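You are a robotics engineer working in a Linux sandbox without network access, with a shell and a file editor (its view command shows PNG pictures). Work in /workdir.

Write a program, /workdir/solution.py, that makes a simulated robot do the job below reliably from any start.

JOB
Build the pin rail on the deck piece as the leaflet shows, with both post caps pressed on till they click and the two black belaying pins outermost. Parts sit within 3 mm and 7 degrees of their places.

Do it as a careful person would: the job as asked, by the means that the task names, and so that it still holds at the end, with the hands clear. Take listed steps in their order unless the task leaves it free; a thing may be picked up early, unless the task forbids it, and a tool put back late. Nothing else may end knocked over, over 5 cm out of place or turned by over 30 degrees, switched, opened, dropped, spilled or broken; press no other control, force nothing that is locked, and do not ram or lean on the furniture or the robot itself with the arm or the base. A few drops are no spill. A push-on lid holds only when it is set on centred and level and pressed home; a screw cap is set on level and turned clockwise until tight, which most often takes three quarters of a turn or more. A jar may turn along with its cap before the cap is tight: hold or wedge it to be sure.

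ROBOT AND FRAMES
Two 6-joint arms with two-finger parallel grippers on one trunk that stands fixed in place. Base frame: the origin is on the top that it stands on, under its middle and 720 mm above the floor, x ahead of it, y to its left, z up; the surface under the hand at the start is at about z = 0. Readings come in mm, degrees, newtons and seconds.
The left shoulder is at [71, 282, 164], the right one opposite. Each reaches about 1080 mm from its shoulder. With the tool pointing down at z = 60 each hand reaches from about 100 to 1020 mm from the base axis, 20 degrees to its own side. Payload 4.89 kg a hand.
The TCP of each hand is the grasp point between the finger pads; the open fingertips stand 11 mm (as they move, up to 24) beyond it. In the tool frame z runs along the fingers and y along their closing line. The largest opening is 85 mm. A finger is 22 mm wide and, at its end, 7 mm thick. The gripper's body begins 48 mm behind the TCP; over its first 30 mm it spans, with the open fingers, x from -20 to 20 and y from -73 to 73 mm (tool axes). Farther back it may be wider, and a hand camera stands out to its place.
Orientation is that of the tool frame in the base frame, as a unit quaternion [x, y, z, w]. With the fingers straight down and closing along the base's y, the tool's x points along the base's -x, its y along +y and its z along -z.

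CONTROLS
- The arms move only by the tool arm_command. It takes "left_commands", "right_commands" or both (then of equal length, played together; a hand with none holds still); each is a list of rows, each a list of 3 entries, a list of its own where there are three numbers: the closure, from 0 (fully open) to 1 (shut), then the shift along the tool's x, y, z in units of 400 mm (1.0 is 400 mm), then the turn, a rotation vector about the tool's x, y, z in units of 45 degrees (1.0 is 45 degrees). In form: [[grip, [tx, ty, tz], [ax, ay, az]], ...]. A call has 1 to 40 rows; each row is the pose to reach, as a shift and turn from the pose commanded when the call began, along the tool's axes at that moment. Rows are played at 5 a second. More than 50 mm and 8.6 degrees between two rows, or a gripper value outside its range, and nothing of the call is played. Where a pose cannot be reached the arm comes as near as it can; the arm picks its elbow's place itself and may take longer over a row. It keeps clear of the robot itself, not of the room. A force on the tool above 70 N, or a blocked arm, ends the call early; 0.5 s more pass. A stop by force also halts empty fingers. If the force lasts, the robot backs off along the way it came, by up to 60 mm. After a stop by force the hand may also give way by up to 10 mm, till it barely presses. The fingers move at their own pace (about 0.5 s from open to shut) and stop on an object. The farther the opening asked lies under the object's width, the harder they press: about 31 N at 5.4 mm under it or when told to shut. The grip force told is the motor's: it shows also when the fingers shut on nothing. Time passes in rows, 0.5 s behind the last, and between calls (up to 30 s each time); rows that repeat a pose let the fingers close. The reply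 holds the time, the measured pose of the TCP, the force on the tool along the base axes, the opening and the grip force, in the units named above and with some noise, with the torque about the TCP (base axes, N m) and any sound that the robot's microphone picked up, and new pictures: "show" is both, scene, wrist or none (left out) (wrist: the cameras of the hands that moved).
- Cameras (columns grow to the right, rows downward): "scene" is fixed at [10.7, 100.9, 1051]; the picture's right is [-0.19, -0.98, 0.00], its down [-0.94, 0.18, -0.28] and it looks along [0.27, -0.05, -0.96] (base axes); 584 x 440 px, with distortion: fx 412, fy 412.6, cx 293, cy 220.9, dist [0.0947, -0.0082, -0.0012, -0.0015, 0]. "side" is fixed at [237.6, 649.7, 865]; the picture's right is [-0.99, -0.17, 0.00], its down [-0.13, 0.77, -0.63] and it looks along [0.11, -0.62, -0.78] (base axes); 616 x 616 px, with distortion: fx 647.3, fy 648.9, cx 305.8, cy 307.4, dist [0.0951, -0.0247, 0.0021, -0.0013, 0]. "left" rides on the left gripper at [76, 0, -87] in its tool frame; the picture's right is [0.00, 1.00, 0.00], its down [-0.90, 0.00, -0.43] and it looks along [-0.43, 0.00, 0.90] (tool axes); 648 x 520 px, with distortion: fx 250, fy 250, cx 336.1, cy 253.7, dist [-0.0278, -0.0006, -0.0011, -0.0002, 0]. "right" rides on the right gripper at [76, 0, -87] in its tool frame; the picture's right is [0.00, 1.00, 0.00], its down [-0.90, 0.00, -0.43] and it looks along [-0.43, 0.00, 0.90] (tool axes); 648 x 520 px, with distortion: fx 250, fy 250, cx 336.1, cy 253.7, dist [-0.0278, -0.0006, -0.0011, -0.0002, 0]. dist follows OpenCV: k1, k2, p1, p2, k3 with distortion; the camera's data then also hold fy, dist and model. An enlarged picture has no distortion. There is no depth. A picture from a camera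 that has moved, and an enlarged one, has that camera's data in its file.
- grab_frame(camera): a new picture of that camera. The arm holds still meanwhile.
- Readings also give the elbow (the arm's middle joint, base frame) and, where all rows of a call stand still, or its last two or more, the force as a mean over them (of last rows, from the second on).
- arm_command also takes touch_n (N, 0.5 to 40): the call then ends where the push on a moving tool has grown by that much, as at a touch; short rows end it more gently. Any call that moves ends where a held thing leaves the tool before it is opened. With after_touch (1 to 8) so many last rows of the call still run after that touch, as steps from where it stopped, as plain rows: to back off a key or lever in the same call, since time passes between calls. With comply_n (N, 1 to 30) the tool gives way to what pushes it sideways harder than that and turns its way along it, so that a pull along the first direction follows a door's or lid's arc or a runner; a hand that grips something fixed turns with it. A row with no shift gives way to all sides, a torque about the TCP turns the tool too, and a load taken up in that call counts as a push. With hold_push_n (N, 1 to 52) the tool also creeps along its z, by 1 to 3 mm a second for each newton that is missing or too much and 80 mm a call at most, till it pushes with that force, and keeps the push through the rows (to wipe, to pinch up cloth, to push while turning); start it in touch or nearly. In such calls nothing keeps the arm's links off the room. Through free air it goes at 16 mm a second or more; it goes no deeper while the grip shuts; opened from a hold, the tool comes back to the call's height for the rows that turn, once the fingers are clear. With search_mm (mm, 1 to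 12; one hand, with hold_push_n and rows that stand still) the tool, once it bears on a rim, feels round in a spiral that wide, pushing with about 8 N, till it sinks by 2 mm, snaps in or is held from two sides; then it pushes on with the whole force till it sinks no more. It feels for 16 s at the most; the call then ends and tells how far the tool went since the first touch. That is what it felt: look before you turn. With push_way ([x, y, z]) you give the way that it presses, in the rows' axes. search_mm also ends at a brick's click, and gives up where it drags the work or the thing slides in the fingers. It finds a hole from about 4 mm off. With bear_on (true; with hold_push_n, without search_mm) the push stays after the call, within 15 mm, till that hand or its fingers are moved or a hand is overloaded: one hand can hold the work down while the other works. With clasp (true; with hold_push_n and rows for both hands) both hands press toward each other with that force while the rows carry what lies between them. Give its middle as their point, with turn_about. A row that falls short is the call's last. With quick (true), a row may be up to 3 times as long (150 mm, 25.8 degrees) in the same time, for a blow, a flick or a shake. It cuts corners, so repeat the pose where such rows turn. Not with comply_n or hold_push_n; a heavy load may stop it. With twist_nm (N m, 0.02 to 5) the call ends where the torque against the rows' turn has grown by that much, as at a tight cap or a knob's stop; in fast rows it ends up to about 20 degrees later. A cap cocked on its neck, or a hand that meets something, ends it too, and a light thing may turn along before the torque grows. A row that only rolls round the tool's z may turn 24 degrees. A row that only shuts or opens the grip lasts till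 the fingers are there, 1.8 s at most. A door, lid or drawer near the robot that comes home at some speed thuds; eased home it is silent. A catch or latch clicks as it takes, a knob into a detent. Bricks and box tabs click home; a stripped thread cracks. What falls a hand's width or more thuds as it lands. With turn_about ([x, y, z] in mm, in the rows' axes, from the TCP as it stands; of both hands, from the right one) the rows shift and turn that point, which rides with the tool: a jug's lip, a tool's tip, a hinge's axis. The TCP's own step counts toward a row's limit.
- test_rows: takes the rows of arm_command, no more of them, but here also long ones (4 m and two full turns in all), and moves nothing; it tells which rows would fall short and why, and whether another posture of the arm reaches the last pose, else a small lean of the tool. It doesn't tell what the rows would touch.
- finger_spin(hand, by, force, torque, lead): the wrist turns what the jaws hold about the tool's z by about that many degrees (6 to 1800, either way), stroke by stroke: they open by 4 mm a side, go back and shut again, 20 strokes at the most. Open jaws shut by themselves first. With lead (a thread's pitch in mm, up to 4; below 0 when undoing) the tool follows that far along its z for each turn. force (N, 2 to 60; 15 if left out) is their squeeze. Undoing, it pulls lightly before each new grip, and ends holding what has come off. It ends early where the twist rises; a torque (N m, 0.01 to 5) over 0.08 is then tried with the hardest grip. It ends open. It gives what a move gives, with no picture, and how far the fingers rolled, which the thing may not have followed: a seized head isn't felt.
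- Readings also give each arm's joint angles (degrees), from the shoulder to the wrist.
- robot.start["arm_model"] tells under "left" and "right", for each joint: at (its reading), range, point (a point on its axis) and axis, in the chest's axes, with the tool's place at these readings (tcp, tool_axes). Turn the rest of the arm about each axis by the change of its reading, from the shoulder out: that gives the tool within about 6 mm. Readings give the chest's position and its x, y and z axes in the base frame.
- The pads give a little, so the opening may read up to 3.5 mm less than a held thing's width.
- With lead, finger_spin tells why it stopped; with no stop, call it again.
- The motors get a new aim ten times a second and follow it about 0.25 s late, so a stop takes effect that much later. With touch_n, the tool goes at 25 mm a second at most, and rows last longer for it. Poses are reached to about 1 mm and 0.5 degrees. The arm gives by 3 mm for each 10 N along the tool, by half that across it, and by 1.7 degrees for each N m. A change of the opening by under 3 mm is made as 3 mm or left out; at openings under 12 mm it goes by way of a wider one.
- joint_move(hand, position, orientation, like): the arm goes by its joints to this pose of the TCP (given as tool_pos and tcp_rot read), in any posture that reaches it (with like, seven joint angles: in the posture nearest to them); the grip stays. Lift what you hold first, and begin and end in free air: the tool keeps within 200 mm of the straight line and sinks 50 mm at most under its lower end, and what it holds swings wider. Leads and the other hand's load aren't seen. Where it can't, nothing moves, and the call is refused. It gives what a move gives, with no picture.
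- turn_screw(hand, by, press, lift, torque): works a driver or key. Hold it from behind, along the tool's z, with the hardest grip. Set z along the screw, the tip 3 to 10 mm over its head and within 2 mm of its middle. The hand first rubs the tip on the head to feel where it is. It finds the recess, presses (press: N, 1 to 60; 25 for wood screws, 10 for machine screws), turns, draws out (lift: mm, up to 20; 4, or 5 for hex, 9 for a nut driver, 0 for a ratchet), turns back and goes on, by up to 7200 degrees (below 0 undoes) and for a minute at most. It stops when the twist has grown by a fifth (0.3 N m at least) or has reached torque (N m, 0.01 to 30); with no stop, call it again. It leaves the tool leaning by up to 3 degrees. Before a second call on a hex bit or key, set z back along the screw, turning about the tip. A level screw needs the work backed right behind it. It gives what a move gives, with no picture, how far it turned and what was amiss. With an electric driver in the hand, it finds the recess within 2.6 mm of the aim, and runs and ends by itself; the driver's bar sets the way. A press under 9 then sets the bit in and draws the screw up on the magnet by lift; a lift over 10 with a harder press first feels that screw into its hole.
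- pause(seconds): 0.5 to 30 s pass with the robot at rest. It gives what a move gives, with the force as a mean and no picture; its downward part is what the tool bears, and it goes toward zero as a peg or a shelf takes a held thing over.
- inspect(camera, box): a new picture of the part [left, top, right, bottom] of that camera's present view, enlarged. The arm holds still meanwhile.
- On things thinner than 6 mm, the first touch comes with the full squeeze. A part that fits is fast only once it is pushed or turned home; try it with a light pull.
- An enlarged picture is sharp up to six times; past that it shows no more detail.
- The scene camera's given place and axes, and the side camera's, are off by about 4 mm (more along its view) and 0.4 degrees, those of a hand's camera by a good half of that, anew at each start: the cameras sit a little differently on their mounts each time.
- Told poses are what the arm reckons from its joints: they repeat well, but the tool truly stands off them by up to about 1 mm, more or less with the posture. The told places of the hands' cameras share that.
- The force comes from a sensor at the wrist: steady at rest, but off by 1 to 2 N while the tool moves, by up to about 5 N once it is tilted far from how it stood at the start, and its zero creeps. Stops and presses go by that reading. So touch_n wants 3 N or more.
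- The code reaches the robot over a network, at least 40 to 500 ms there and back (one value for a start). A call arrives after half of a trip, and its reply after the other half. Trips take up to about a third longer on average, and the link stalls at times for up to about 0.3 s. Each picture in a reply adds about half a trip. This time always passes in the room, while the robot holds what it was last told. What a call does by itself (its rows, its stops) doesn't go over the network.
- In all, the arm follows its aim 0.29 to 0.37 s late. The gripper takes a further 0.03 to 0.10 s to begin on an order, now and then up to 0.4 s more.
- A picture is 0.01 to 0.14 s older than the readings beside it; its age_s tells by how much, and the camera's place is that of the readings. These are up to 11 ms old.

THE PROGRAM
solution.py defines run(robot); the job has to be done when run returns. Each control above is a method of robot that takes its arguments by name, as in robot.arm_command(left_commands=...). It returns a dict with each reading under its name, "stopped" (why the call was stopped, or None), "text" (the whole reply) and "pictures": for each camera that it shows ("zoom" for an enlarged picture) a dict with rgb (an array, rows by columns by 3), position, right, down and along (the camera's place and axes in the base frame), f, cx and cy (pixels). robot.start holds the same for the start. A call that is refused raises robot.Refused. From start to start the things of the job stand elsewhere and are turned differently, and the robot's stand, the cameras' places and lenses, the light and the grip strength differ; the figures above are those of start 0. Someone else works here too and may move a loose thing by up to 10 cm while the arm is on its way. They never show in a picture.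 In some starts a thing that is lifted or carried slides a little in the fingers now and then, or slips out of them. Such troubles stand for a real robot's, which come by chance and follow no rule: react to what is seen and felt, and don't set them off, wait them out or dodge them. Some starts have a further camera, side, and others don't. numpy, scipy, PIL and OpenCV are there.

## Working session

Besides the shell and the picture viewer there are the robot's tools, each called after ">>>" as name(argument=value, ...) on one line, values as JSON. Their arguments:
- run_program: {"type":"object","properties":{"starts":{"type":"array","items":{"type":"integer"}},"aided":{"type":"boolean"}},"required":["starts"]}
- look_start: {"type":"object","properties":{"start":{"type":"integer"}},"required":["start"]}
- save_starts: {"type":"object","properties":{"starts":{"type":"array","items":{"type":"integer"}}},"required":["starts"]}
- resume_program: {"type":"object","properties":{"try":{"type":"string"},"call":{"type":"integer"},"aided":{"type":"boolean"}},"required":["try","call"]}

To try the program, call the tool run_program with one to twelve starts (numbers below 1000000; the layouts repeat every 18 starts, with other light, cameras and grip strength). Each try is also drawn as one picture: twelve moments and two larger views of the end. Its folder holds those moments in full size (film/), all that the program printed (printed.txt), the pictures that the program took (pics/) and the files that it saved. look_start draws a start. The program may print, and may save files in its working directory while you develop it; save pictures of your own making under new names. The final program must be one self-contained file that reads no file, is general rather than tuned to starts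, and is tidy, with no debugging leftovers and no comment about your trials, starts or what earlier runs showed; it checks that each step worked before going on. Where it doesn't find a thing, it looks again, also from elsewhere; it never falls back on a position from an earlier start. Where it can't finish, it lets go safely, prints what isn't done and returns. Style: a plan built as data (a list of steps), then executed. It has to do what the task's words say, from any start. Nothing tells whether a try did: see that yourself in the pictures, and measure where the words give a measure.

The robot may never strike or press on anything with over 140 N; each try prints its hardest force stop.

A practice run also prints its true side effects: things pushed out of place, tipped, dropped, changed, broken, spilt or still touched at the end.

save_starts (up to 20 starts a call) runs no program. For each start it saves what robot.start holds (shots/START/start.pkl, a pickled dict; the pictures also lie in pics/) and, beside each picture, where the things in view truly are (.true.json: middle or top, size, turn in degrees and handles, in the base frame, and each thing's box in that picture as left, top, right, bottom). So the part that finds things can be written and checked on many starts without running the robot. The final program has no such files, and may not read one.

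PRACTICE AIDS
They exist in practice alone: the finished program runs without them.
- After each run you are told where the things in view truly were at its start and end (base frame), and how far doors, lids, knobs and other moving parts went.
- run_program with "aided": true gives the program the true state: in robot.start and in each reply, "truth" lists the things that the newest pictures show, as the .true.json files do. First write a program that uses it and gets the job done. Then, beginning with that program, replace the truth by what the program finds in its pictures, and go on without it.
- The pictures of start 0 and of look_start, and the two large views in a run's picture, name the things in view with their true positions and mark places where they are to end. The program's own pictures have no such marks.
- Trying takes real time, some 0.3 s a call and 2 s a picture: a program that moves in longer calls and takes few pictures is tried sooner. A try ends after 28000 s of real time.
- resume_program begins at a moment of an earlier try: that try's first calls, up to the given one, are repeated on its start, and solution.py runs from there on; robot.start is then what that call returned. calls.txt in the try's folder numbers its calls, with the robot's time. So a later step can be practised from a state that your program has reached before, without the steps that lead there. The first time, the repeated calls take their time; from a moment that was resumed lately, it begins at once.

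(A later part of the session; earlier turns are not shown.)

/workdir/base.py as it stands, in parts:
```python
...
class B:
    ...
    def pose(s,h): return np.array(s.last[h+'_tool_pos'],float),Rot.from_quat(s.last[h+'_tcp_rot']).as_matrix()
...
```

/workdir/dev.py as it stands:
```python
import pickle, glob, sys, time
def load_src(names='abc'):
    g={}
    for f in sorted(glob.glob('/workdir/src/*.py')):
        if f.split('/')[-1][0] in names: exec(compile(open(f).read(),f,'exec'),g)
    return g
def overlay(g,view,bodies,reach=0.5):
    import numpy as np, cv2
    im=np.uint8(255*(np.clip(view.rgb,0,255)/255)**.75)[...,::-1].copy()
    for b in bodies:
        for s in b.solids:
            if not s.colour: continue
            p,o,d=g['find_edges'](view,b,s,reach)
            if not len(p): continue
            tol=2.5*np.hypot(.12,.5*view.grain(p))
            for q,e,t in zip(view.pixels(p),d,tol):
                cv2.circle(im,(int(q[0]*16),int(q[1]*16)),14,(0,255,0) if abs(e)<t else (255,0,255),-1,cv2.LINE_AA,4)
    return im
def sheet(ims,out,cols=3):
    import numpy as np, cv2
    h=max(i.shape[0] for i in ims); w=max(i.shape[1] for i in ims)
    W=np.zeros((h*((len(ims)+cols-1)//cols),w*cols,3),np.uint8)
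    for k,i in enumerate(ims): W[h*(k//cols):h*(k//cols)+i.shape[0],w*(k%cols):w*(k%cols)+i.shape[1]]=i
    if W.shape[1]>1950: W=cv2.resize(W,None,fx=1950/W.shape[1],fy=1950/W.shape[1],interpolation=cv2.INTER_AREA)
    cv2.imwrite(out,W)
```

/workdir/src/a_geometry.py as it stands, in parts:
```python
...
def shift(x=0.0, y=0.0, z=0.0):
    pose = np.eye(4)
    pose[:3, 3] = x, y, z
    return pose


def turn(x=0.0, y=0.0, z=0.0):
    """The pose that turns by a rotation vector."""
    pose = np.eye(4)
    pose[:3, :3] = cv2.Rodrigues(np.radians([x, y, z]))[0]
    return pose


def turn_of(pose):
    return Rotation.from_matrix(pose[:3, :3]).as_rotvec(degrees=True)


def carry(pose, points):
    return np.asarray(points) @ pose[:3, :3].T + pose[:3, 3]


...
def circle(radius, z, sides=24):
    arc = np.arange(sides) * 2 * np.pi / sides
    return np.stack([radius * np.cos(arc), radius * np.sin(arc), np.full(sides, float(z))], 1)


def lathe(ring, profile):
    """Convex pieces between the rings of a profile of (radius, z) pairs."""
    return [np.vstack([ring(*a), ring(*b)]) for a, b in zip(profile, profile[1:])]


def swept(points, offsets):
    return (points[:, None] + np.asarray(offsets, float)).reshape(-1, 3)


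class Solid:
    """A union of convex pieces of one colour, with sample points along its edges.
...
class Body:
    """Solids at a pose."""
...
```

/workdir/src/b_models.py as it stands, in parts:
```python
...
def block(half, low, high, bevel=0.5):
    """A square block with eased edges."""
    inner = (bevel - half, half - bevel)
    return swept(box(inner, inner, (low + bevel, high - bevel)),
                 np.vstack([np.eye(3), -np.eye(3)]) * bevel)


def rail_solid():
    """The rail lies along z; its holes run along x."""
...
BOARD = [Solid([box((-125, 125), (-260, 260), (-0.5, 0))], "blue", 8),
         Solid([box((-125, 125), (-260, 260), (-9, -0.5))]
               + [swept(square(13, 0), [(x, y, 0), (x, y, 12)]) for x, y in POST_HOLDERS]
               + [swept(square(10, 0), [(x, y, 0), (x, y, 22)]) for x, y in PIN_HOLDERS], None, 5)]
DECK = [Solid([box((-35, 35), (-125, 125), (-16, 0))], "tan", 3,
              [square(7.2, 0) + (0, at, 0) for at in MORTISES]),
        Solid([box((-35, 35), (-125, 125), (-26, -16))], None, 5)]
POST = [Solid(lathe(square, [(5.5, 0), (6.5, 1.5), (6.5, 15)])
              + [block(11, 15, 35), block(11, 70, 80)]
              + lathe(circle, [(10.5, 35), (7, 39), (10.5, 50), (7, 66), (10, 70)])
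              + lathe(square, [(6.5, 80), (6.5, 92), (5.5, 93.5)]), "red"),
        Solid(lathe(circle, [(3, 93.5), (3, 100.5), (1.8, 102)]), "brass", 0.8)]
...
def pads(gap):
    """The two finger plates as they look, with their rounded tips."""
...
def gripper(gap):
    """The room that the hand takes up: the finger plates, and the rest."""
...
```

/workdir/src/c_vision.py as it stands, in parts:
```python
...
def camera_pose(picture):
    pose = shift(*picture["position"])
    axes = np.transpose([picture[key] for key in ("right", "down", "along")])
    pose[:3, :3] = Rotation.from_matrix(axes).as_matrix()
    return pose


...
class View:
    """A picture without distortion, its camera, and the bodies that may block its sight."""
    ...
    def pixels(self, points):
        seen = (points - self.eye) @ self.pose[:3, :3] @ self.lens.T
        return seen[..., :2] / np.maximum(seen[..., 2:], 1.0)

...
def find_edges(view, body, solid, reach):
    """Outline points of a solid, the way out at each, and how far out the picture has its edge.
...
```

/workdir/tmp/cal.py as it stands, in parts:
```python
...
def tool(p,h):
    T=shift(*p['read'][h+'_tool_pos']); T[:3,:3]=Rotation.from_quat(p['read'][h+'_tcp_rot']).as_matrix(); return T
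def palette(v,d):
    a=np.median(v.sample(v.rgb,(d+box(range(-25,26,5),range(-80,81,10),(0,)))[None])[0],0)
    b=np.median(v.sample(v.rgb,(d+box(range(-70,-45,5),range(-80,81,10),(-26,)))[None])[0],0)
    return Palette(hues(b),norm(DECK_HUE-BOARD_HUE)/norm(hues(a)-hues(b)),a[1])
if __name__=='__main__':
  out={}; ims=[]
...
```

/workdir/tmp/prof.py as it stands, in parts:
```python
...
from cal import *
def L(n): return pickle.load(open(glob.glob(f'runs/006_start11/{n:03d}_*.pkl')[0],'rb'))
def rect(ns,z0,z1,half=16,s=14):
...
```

View /workdir/tmp/m1.png

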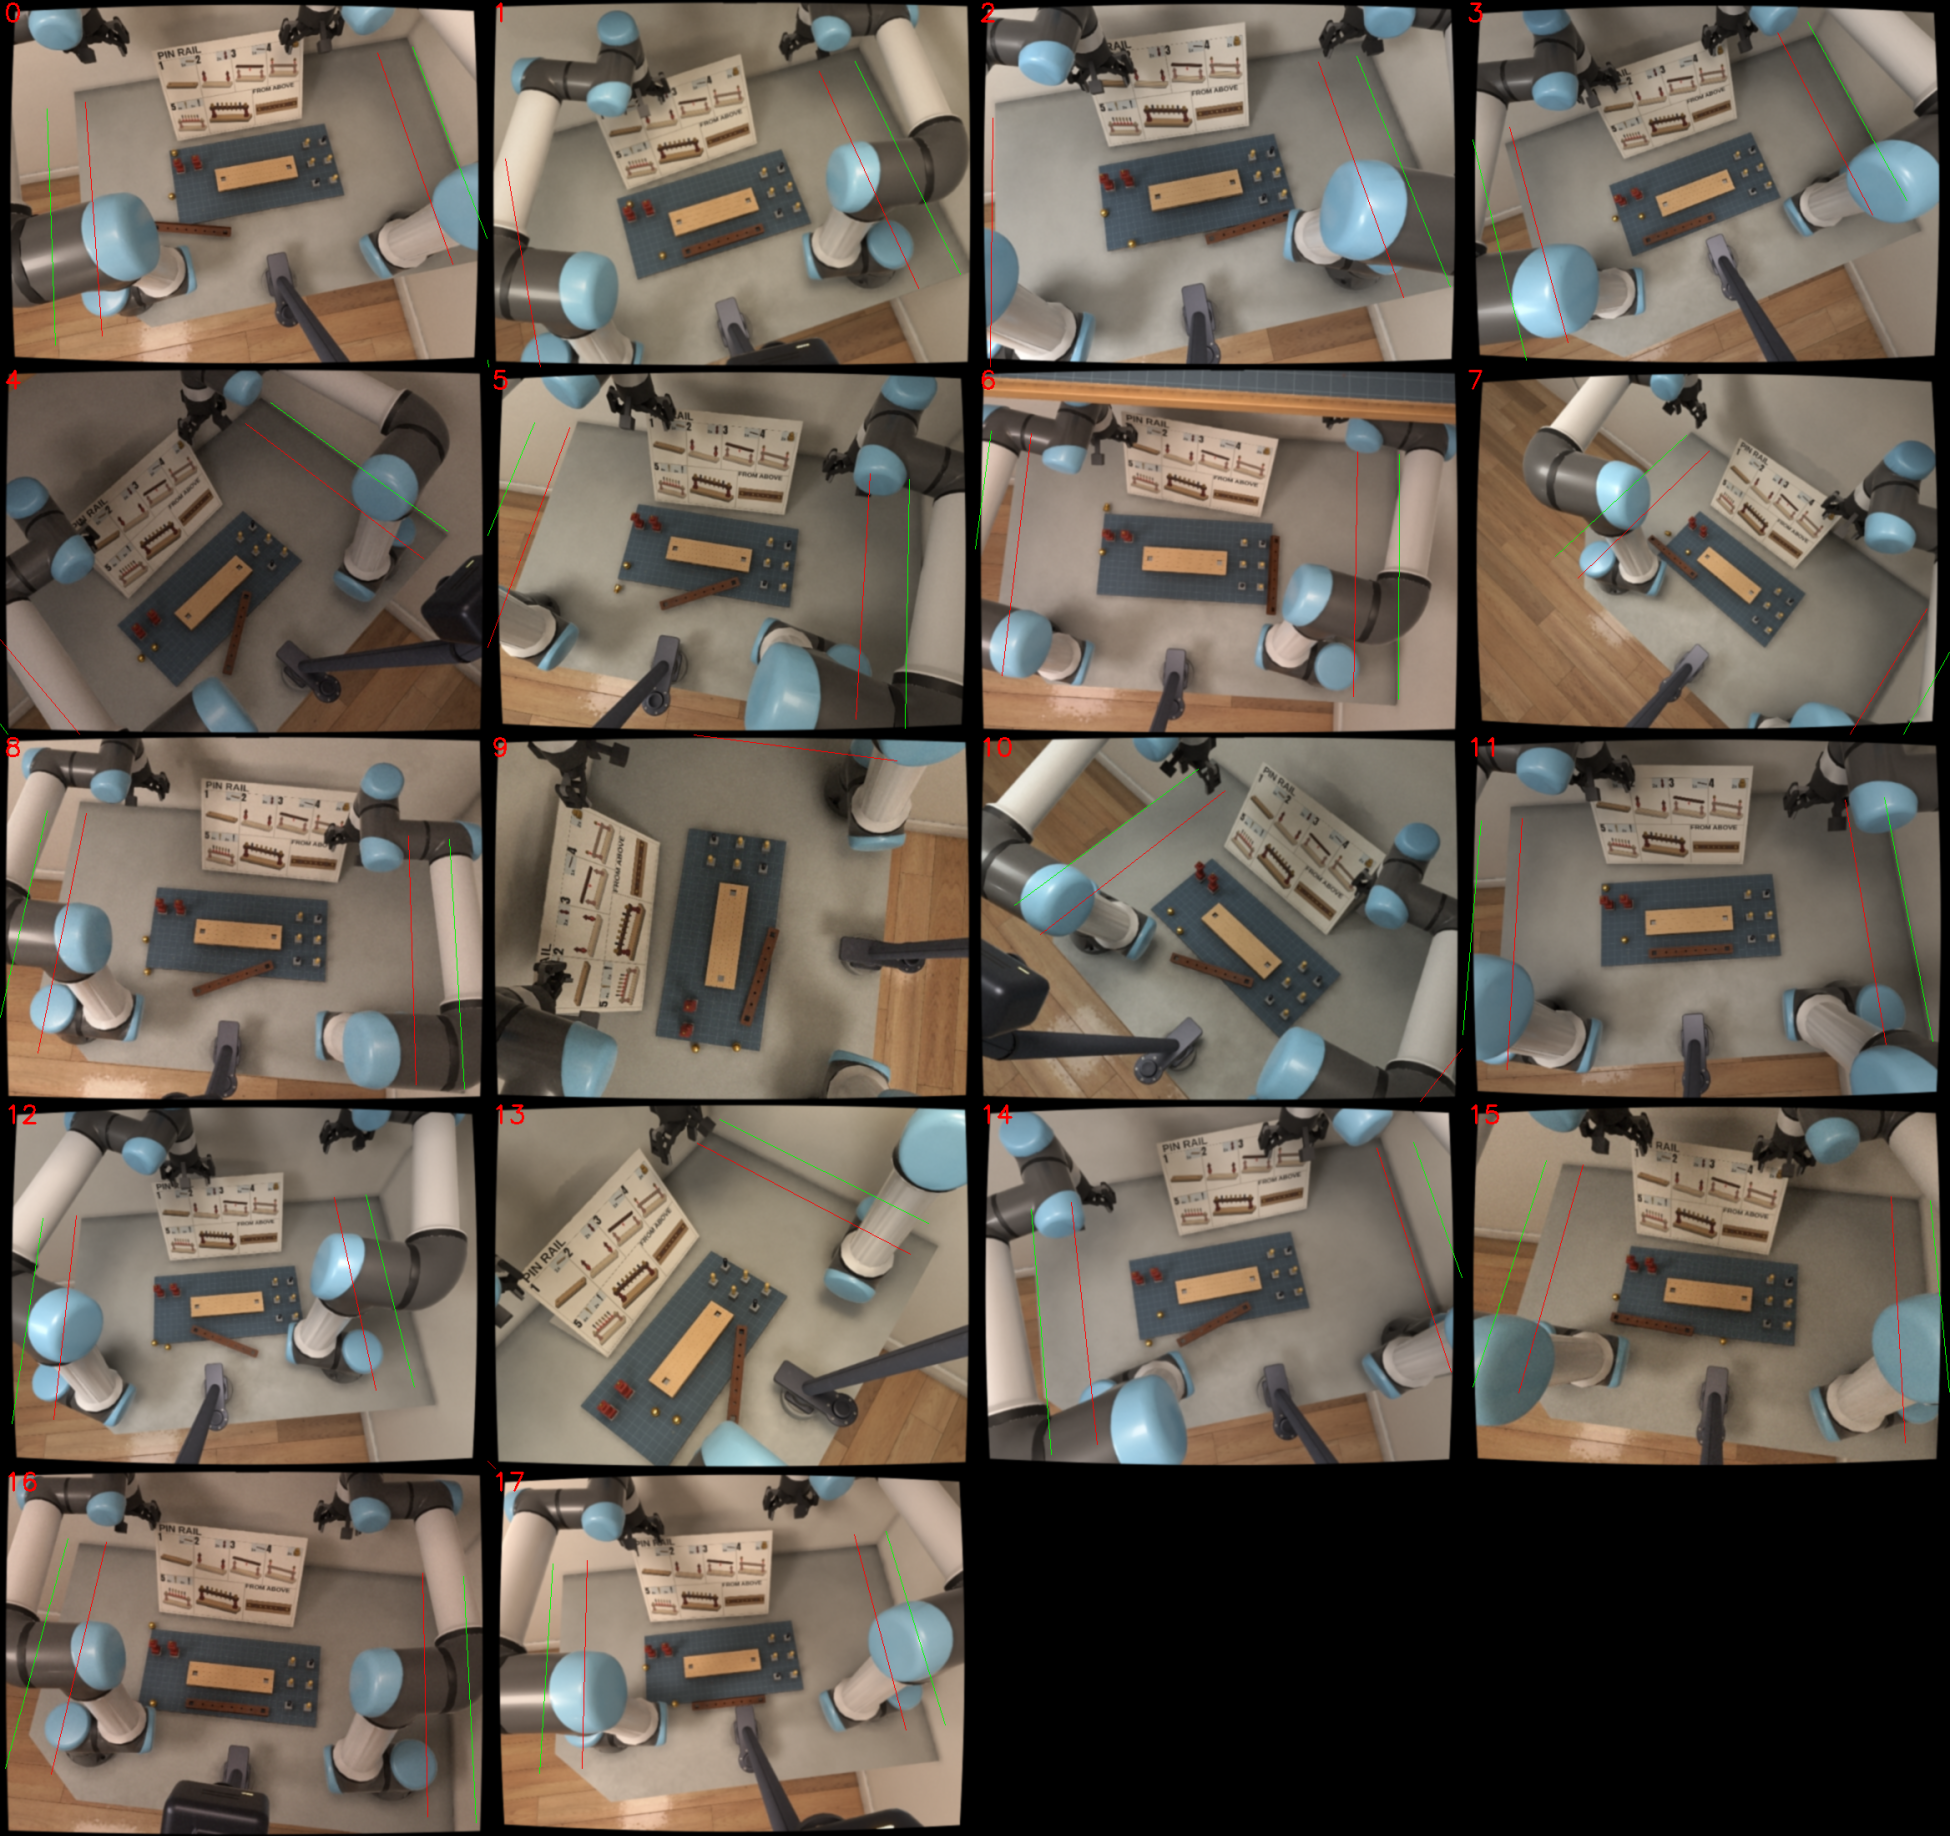

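```bash
cd /workdir && python3 - <<'EOF'
import re
s=open('src/b_models.py').read()
a=s.index('POST = [Solid'); b=s.index('BENCH =')
s=s[:a]+'''POST = [Solid([block(11, 15, 36), block(11, 70, 80)]
              + lathe(square, [(5.5, 0), (7, 1.5), (7, 15)], [(6, 80), (6, 92.5), (4.5, 94)])
              + lathe(circle, [(10, 36), (7, 40)], [(7, 40), (10.5, 50), (7, 66)],
                      [(7, 66), (10, 70)]), "red"),
        Solid(lathe(circle, [(3, 94), (3, 100.5), (1.8, 102)]), "brass", 0.8)]
RAIL = [rail_solid()]
CAP = [Solid(lathe(circle, [(10, 0), (10, 12), (6, 14.4)],
                   [(6, 14.4), (8, 18.4), (6.5, 22.4), (2, 24.4)]), "brass")]
PIN = lathe(circle, [(1.4, 0), (3, 3), (3, 32)], [(5.5, 32), (5.5, 34), (3.8, 37)],
            [(3.8, 37), (5.2, 45), (6, 54), (4.8, 59), (1.8, 61)])

'''+s[b:]
open('src/b_models.py','w').write(s)
s=open('src/a_geometry.py').read()
a=s.index('def lathe'); b=s.index('def swept')
s=s[:a]+'''def lathe(ring, *profiles):
    """One convex piece for each profile of (radius, z) pairs."""
    return [np.vstack([ring(*level) for level in profile]) for profile in profiles]


'''+s[b:]
open('src/a_geometry.py','w').write(s)
EOF
cat > tmp/dims.py <<'EOF'
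import sys; sys.path.insert(0,'/workdir'); sys.path.insert(0,'/workdir/tmp')
from cal import *
def L(n,r='006_start11'): return pickle.load(open(glob.glob(f'runs/{r}/{n:03d}_*.pkl')[0],'rb'))
d=np.array([330,0,35.])
pal=palette(View(L(34),'l'),d); print(pal)
def V(n,gap=85,D=np.eye(4),r='006_start11',h='left'):
    p=L(n,r); T=tool(p,h); v=View(p,h,D,pal,[Body(gripper(gap),T)]); v.T=T; return v
def report(views,b,name,bins):
    for s in b.solids:
        if not s.colour: continue
        P,O,G=[np.concatenate(x) for x in zip(*[find_edges(v,b,s,0.8) for v in views])]
        P=carry(inv(b.pose),P); O=O@b.pose[:3,:3]
        keys=[bins(p,o) for p,o in zip(P,O)]
        print(name,s.colour,' '.join(f'{k}:{np.nanmedian([g for g,kk in zip(G,keys) if kk==k]):.2f}({keys.count(k)})' for k in sorted(set(keys))))
if __name__=='__main__':
    ims=[]
    vf=V(1); vf.blockers=[]; pd=Body(pads(85.3),vf.T); deck=Body(DECK,shift(*d)); vs=[V(34),V(35),V(36)]
    q=fit([(vf,pd)]+[(v,deck) for v in vs],{deck:Freedom(deck.pose,[1,1,1,.1,.1,.2])},[4,4,4,.3,.3,.3]); D=inv(camera_pose(L(1)))@vf.pose
    print(q.values(),D[:3,3],turn_of(D),deck.pose[:3,3]); ims+=[overlay(g,vf,[pd]),overlay(g,vs[1],[deck])]
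    report([vf],pd,'pads',lambda p,o:(int(np.sign(p[1])),int(np.sign(p[0])),int(p[2]//8)))
    for v in vs[1:]: report([v],deck,'deck',lambda p,o:(bool(abs(p[0])<10 and abs(p[1])<120),int(round(o[0])),int(round(o[1]))))
    for n,ns,gap,solids,z in((6,range(8,14),12,[Solid(PIN,'yellow')],65),(17,range(19,27),22,POST,91),(28,[30,31],20,CAP,26.5)):
        v=V(n,gap,D); b=Body(solids,v.T@shift(z=z)@turn(y=180))
        q=fit([(v,b)],{b:Freedom(v.T@shift(z=12),[2,.5,2,1,3,1])}); H=inv(v.T)@b.pose@turn(y=180)
        print(q[b],H[:3,3],turn_of(H)); ims.append(overlay(g,v,[b])); report([v],b,'own',lambda p,o:int(p[2]//4*4))
        vs=[]
        for k in ns:
            p=L(k); w=View(p,'r',palette=pal,blockers=[Body(gripper(gap),np.eye(4))]); w.pose=inv(tool(p,'left'))@w.pose; vs.append(w)
        b=Body(solids,shift(z=z)@turn(y=180))
        q=fit([(w,b) for w in vs],{b:Freedom(shift(z=12),[2,.5,.1,1,3,1])},[4,4,4,.3,.3,.3]); H=b.pose@turn(y=180)
        print('  other',q[b],H[:3,3],turn_of(H)); report(vs,b,'side',lambda p,o:int(p[2]//4*4)); ims.append(overlay(g,vs[0],[b]))
    v=V(15,45,D); bs=[Body(POST,shift(390,y,9)) for y in(175,230)]; board=Body(BOARD,shift(340,0,9)); v.blockers+=[board]
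    q=fit([(v,b) for b in bs],{b:Freedom(b.pose,[3,3,1,1,1,3]) for b in bs}); print(q.values(),[b.pose[:3,3] for b in bs]); ims.append(overlay(g,v,bs))
    sheet(ims,'tmp/m1.png')
    pickle.dump((D,pal),open('tmp/D11.pkl','wb'))
EOF
python3 tmp/dims.py 2>&1 | grep -v Warn
```

```text
Palette(board=array([-0.09, -0.03], dtype=float32), gain=np.float64(1.0538757076348595), light=np.float32(161.0684))
dict_values([np.float64(0.9705882352941176), np.float64(1.0)]) [ 0.76 -0.05  2.95] [ 0.25  0.1  -0.12] [329.91  -0.42  35.93]
pads finger (-1, -1, -4):-0.09(8) (-1, -1, -3):-0.01(8) (-1, -1, -2):-0.02(8) (-1, -1, -1):-0.01(9) (-1, -1, 0):0.01(9) (-1, -1, 1):0.01(14) (-1, 1, -2):0.03(4) (-1, 1, -1):0.03(9) (-1, 1, 0):-0.03(16) (-1, 1, 1):0.00(14) (1, -1, -4):-0.02(10) (1, -1, -3):-0.00(8) (1, -1, -2):-0.00(8) (1, -1, -1):-0.02(9) (1, -1, 0):-0.01(9) (1, -1, 1):0.01(14) (1, 1, -2):0.02(8) (1, 1, -1):0.02(9) (1, 1, 0):-0.04(16) (1, 1, 1):-0.00(14)
deck tan (False, 0, 1):-0.06(12) (True, -1, 0):0.01(10) (True, 0, -1):-0.01(10) (True, 0, 1):-0.05(10) (True, 1, 0):-0.06(10)
deck tan (False, -1, 0):-0.04(32) (False, 0, 1):0.01(24) (False, 1, 0):0.02(34) (True, -1, 0):-0.01(10) (True, 0, -1):-0.01(10) (True, 0, 1):0.03(10) (True, 1, 0):0.00(10)
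0.9690721649484536 [-0.51  0.26 64.96] [-0.74  0.55  0.02]
own yellow 0:0.01(14) 4:0.09(4) 8:0.09(6) 12:0.09(6) 16:0.07(6) 20:0.07(4) 24:0.09(2) 28:0.09(3) 32:0.03(14) 40:-0.09(6) 44:-0.08(6) 48:-0.34(4) 52:-0.27(8) 56:-0.01(14)
  other 0.9731903485254692 [-0.29  0.44 65.  ] [-0.61  0.15  0.04]
side yellow 0:0.01(40) 4:-0.02(12) 8:-0.03(24) 12:-0.03(24) 16:-0.03(24) 20:-0.03(16) 24:-0.04(24) 28:-0.04(24) 32:-0.02(68) 36:-0.06(24) 40:-0.12(20) 44:-0.27(18) 48:-0.50(16) 52:0.00(6) 56:-0.14(12) 60:0.03(21)
0.9277777777777778 [-0.45  0.43 91.79] [-0.61  0.48 -0.07]
own red 0:0.00(14) 4:0.08(2) 12:-0.03(8) 16:0.00(6) 20:-0.01(6) 24:-0.01(6) 28:-0.01(6) 32:0.04(25) 48:0.11(7) 68:-0.16(6) 72:-0.32(6) 76:-0.35(26) 92:0.01(14)
own brass 92:0.06(18) 96:0.00(10) 100:0.03(20)
  other 0.9412550066755674 [ 0.31  0.7  91.  ] [-0.56  0.12  0.36]
side red 0:0.07(42) 4:0.01(8) 8:0.03(19) 12:-0.08(46) 16:-0.09(24) 20:-0.10(24) 24:-0.09(25) 28:-0.08(34) 32:-0.11(120) 36:-0.07(64) 40:-0.05(24) 44:-0.05(24) 48:-0.03(24) 52:-0.01(24) 56:-0.01(24) 60:-0.01(24) 64:-0.06(22) 68:-0.24(56) 72:-0.44(18) 76:-0.39(18) 80:0.12(34) 84:0.04(13) 88:0.04(9) 92:0.09(21)
side brass 92:-0.05(6) 96:-0.27(2)
0.90625 [-1.11 -0.62 27.  ] [0.11 1.03 0.2 ]
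own brass 0:-0.02(24) 4:-0.32(2) 8:-0.57(3) 12:-0.23(5) 16:0.04(6) 20:0.00(24)
  other 0.7777777777777778 [-1.39 -0.17 26.49] [ 0.08 -2.23  0.03]
side brass -4:-0.01(15) 0:0.01(38) 4:-0.00(2) 8:0.07(3) 12:0.27(15) 16:-0.15(9) 20:-0.15(20) 24:-0.05(25)
dict_values([np.float64(0.8827160493827161), np.float64(0.9470588235294117)]) [array([390.28, 174.9 ,   8.74]), array([390.42, 230.3 ,   7.97])]
```

View /workdir/tmp/m1.png

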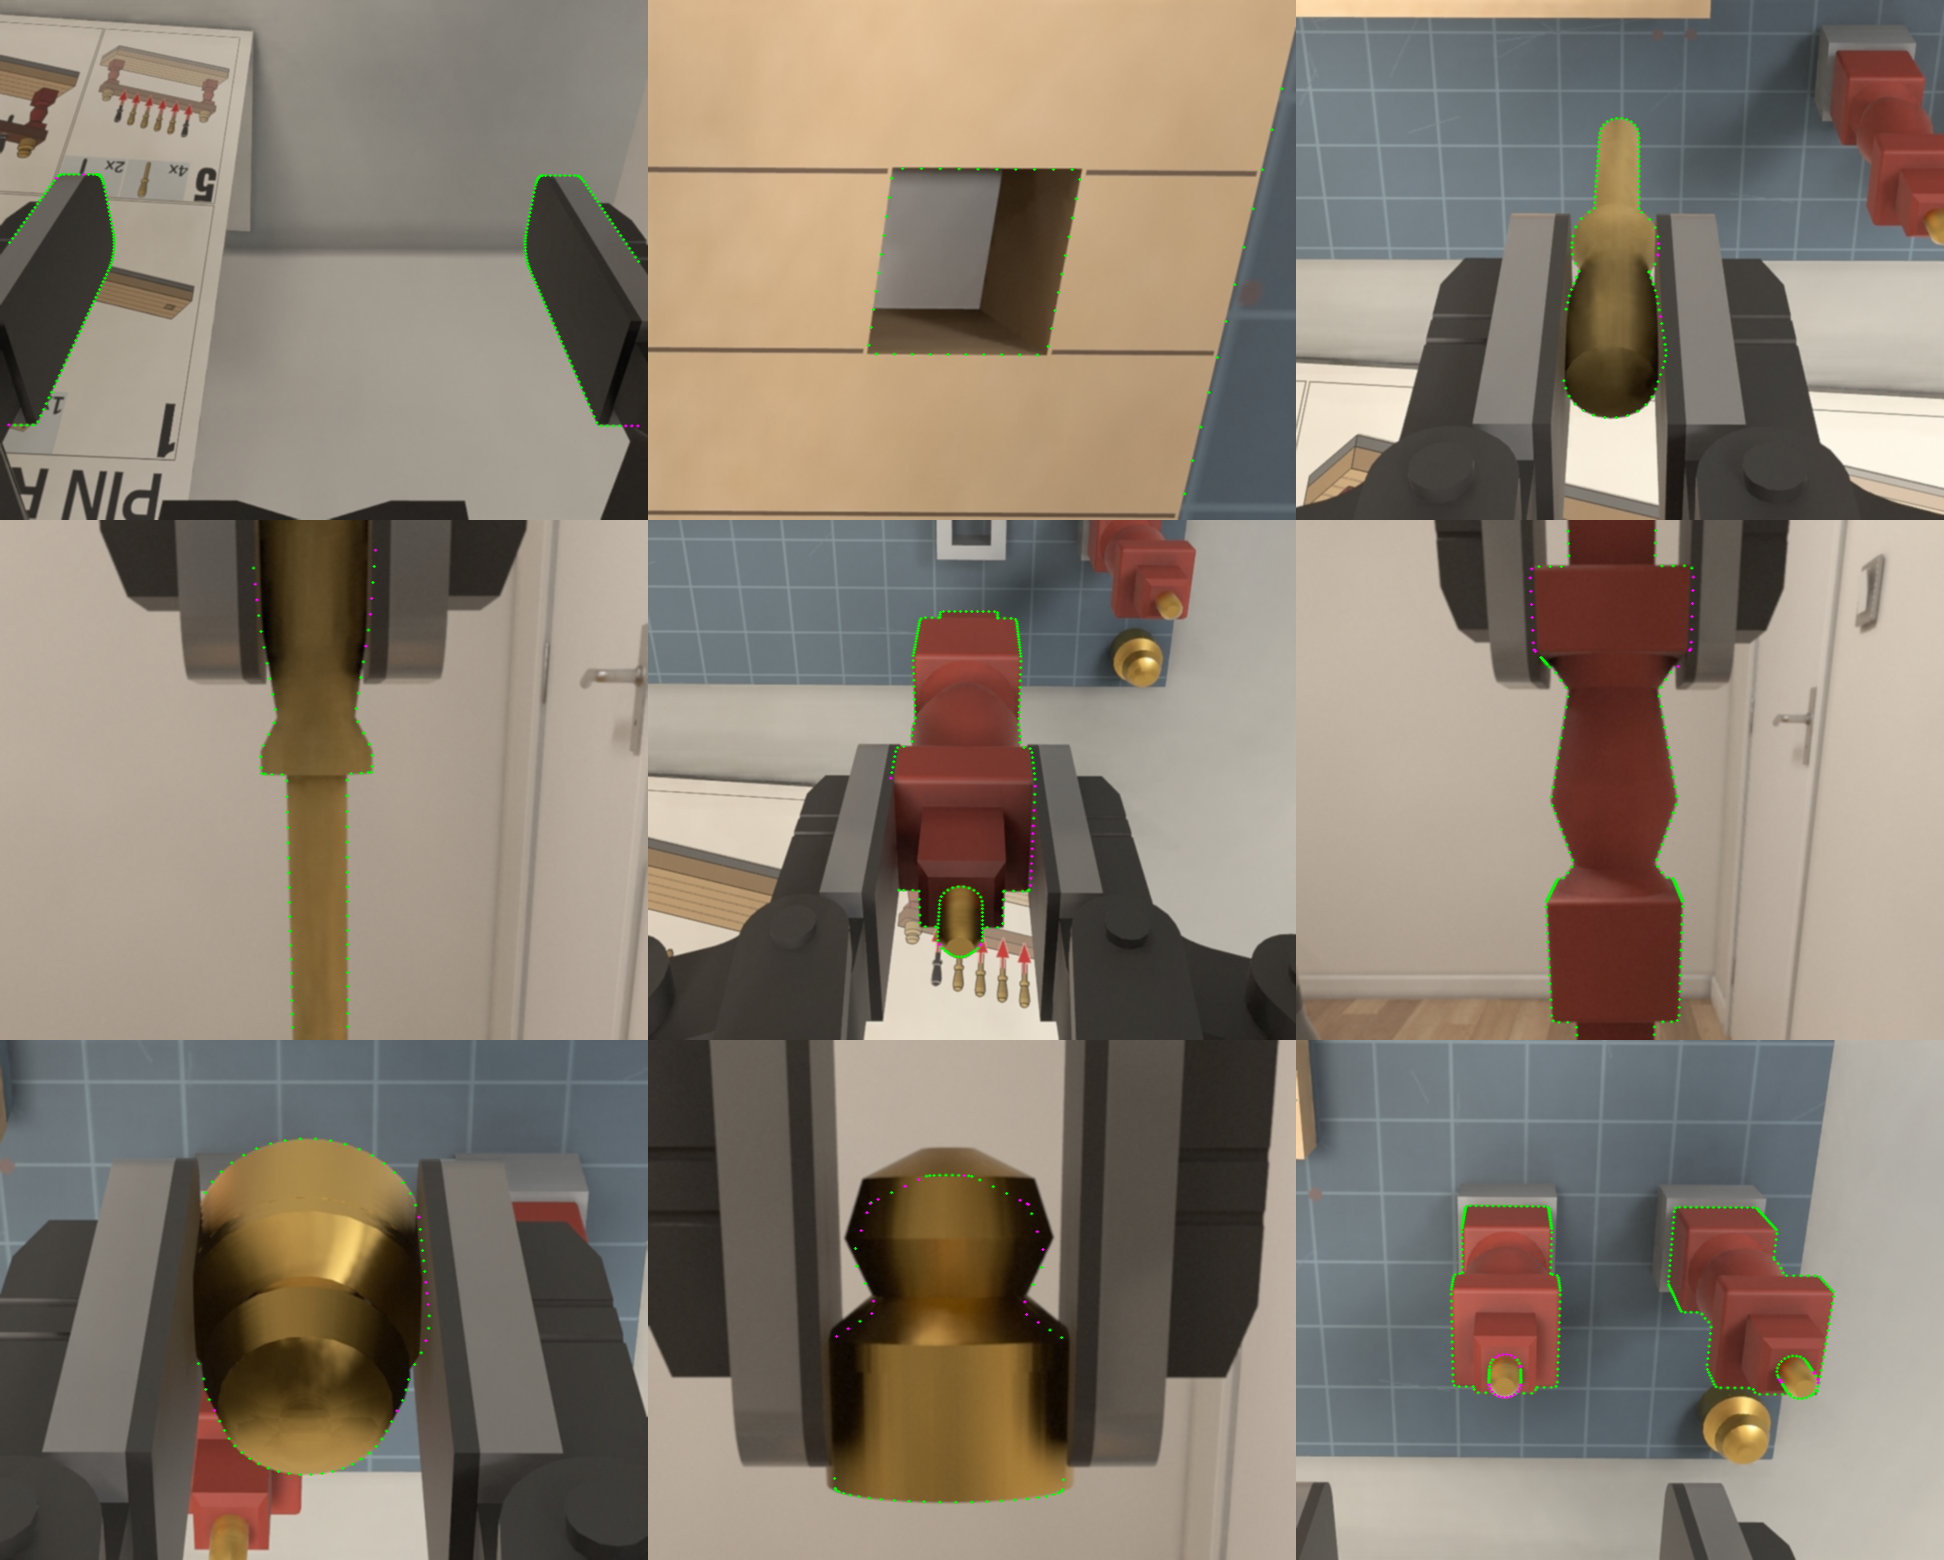

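```bash
cd /workdir && df -h . | tail -1; ls runs/006_start11/pics | head -12; cat runs/006_start11/pics/$(ls runs/006_start11/pics | grep json | sed -n 8p); head -c 900 runs/006_start11/calls.txt; cat > tmp/dims2.py <<'EOF'
from dims import *
D,pal=pickle.load(open('tmp/D11.pkl','rb')); ims=[]
r='004_start11'
FL=turn(z=90)@turn(y=-90)
for n,gap,pose in((14,45,shift(243,0,16)@FL),(17,24,shift(330,0,134)@FL),(16,24,None)):
    v=V(n,gap,D,r); b=Body(RAIL,pose if pose is not None else b.pose)
    q=fit([(v,b)],{b:Freedom(shift(*b.centre),[3,3,3,1,1,1] if pose is not None else [.3,.3,.3,.05,.05,.05])}); print(q.values(),b.centre,turn_of(b.pose@inv(FL)))
    report([v],b,'rail',lambda p,o:('side' if abs(p[1])>12 else 'end' if abs(p[2])>115 else 'sq' if abs(p[2])>90 else 'round',int(round(o[1])),int(round(o[2])))); ims.append(overlay(g,v,[b]))
def wire(v,body):
    im=overlay(g,v,[])
    for s in body.solids:
        for q in v.pixels(carry(body.pose,np.vstack([s.points,s.corners]))):
            if abs(q).max()<2000: cv2.circle(im,(int(q[0]*16),int(q[1]*16)),20,(0,0,255),-1,cv2.LINE_AA,4)
    return im
for n,rr in((3,'006_start11'),(4,'006_start11'),(15,'006_start11'),(1,r),(39,r),(17,'006_start11')): ims.append(wire(V(n,85,D,rr),Body(BOARD,shift(340,0,9))))
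sheet(ims,'tmp/m1.png')
EOF
python3 tmp/dims2.py 2>&1 | grep -v Warn
```

```text
/dev/vda        252G  2.0G   80G   3% /
000_left.json
000_left.png
000_right.json
000_right.png
000_scene.json
000_scene.png
000_side.json
000_side.png
003_left.json
003_left.png
004_zoom.json
004_zoom.png
{"position": [254.1, -175.1, 236.2], "right": [-0.0012, 1.0, -0.0001], "down": [0.9015, 0.0013, 0.4328], "along": [0.4328, 0.0004, -0.9015], "f": 1441.2, "cx": 324.5, "cy": 373.5, "age_s": 0.028}1 2.0 s arm_command
2 3.5 s arm_command
3 3.6 s grab_frame
4 3.9 s inspect
5 7.0 s arm_command
6 8.9 s arm_command
7 9.0 s grab_frame
8 9.3 s inspect
9 9.5 s inspect
10 10.8 s arm_command
11 12.5 s arm_command
12 15.1 s arm_command
13 17.4 s arm_command
14 17.6 s grab_frame
15 17.8 s inspect
16 21.8 s arm_command
17 25.0 s arm_command
18 28.2 s arm_command
19 30.7 s arm_command
20 30.9 s grab_frame
21 32.6 s arm_command
22 32.7 s inspect
23 33.0 s inspect
24 33.3 s inspect
25 35.6 s arm_command
26 35.8 s inspect
27 36.1 s inspect
28 36.3 s inspect
29 38.3 s arm_command
30 41.5 s arm_command
31 43.9 s arm_command
32 45.6 s arm_command
33 48.1 s arm_command
34 49.7 s arm_command
35 51.7 s arm_command
36 51.9 s grab_frame
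37 52.1 s inspect
38 53.5 s arm_command
39 55.3 s arm_command
40 57.8 s arm_command
41 57.9 s grab_frame
42 58.2 s inspect
43 62.3 s arm_command
44 63.3 s arm_command
45 6  print(name,s.colour,' '.join(f'{k}:{np.nanmedian([g for g,kk in zip(G,keys) if kk==k]):.2f}({keys.count(k)})' for k in sorted(set(keys))))
Palette(board=array([-0.09, -0.03], dtype=float32), gain=np.float64(1.0538757076348595), light=np.float32(161.0684))
dict_values([np.float64(0.8730650154798761)]) [243.58   1.31  18.15] [ 0.7  -0.    0.02]
rail brown ('end', 0, 1):0.06(9) ('round', -1, -1):0.15(11) ('round', -1, 0):0.29(12) ('round', -1, 1):0.33(12) ('round', 0, -1):0.22(14) ('round', 0, 1):0.37(12) ('round', 1, -1):0.18(11) ('round', 1, 0):0.32(12) ('round', 1, 1):0.32(12) ('side', -1, 0):0.00(76) ('side', -1, 1):-0.03(1) ('side', 1, 0):-0.01(76) ('side', 1, 1):0.01(1) ('sq', -1, 0):1.11(17) ('sq', 0, -1):0.53(20) ('sq', 0, 1):0.91(10) ('sq', 1, 0):1.07(17)
dict_values([np.float64(0.9863945578231292)]) [330.03   0.63 134.68] [-0.17 -0.07 -0.06]
rail brown ('round', -1, -1):0.00(5) ('round', -1, 0):0.08(13) ('round', -1, 1):0.07(7) ('round', 0, -1):0.02(12) ('round', 0, 1):0.06(15) ('round', 1, -1):0.00(5) ('round', 1, 0):0.08(14) ('round', 1, 1):-0.05(5) ('side', -1, 0):-0.02(35) ('side', 1, 0):-0.03(36)
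dict_values([np.float64(0.4482758620689655)]) [330.03   0.12 134.67] [-0.17 -0.07 -0.06]
rail brown ('side', -1, 0):0.07(9) ('side', 1, 0):0.07(9) ('sq', -1, 0):0.79(10) ('sq', 0, -1):nan(10) ('sq', 0, 1):0.06(10) ('sq', 1, 0):0.79(10)
```

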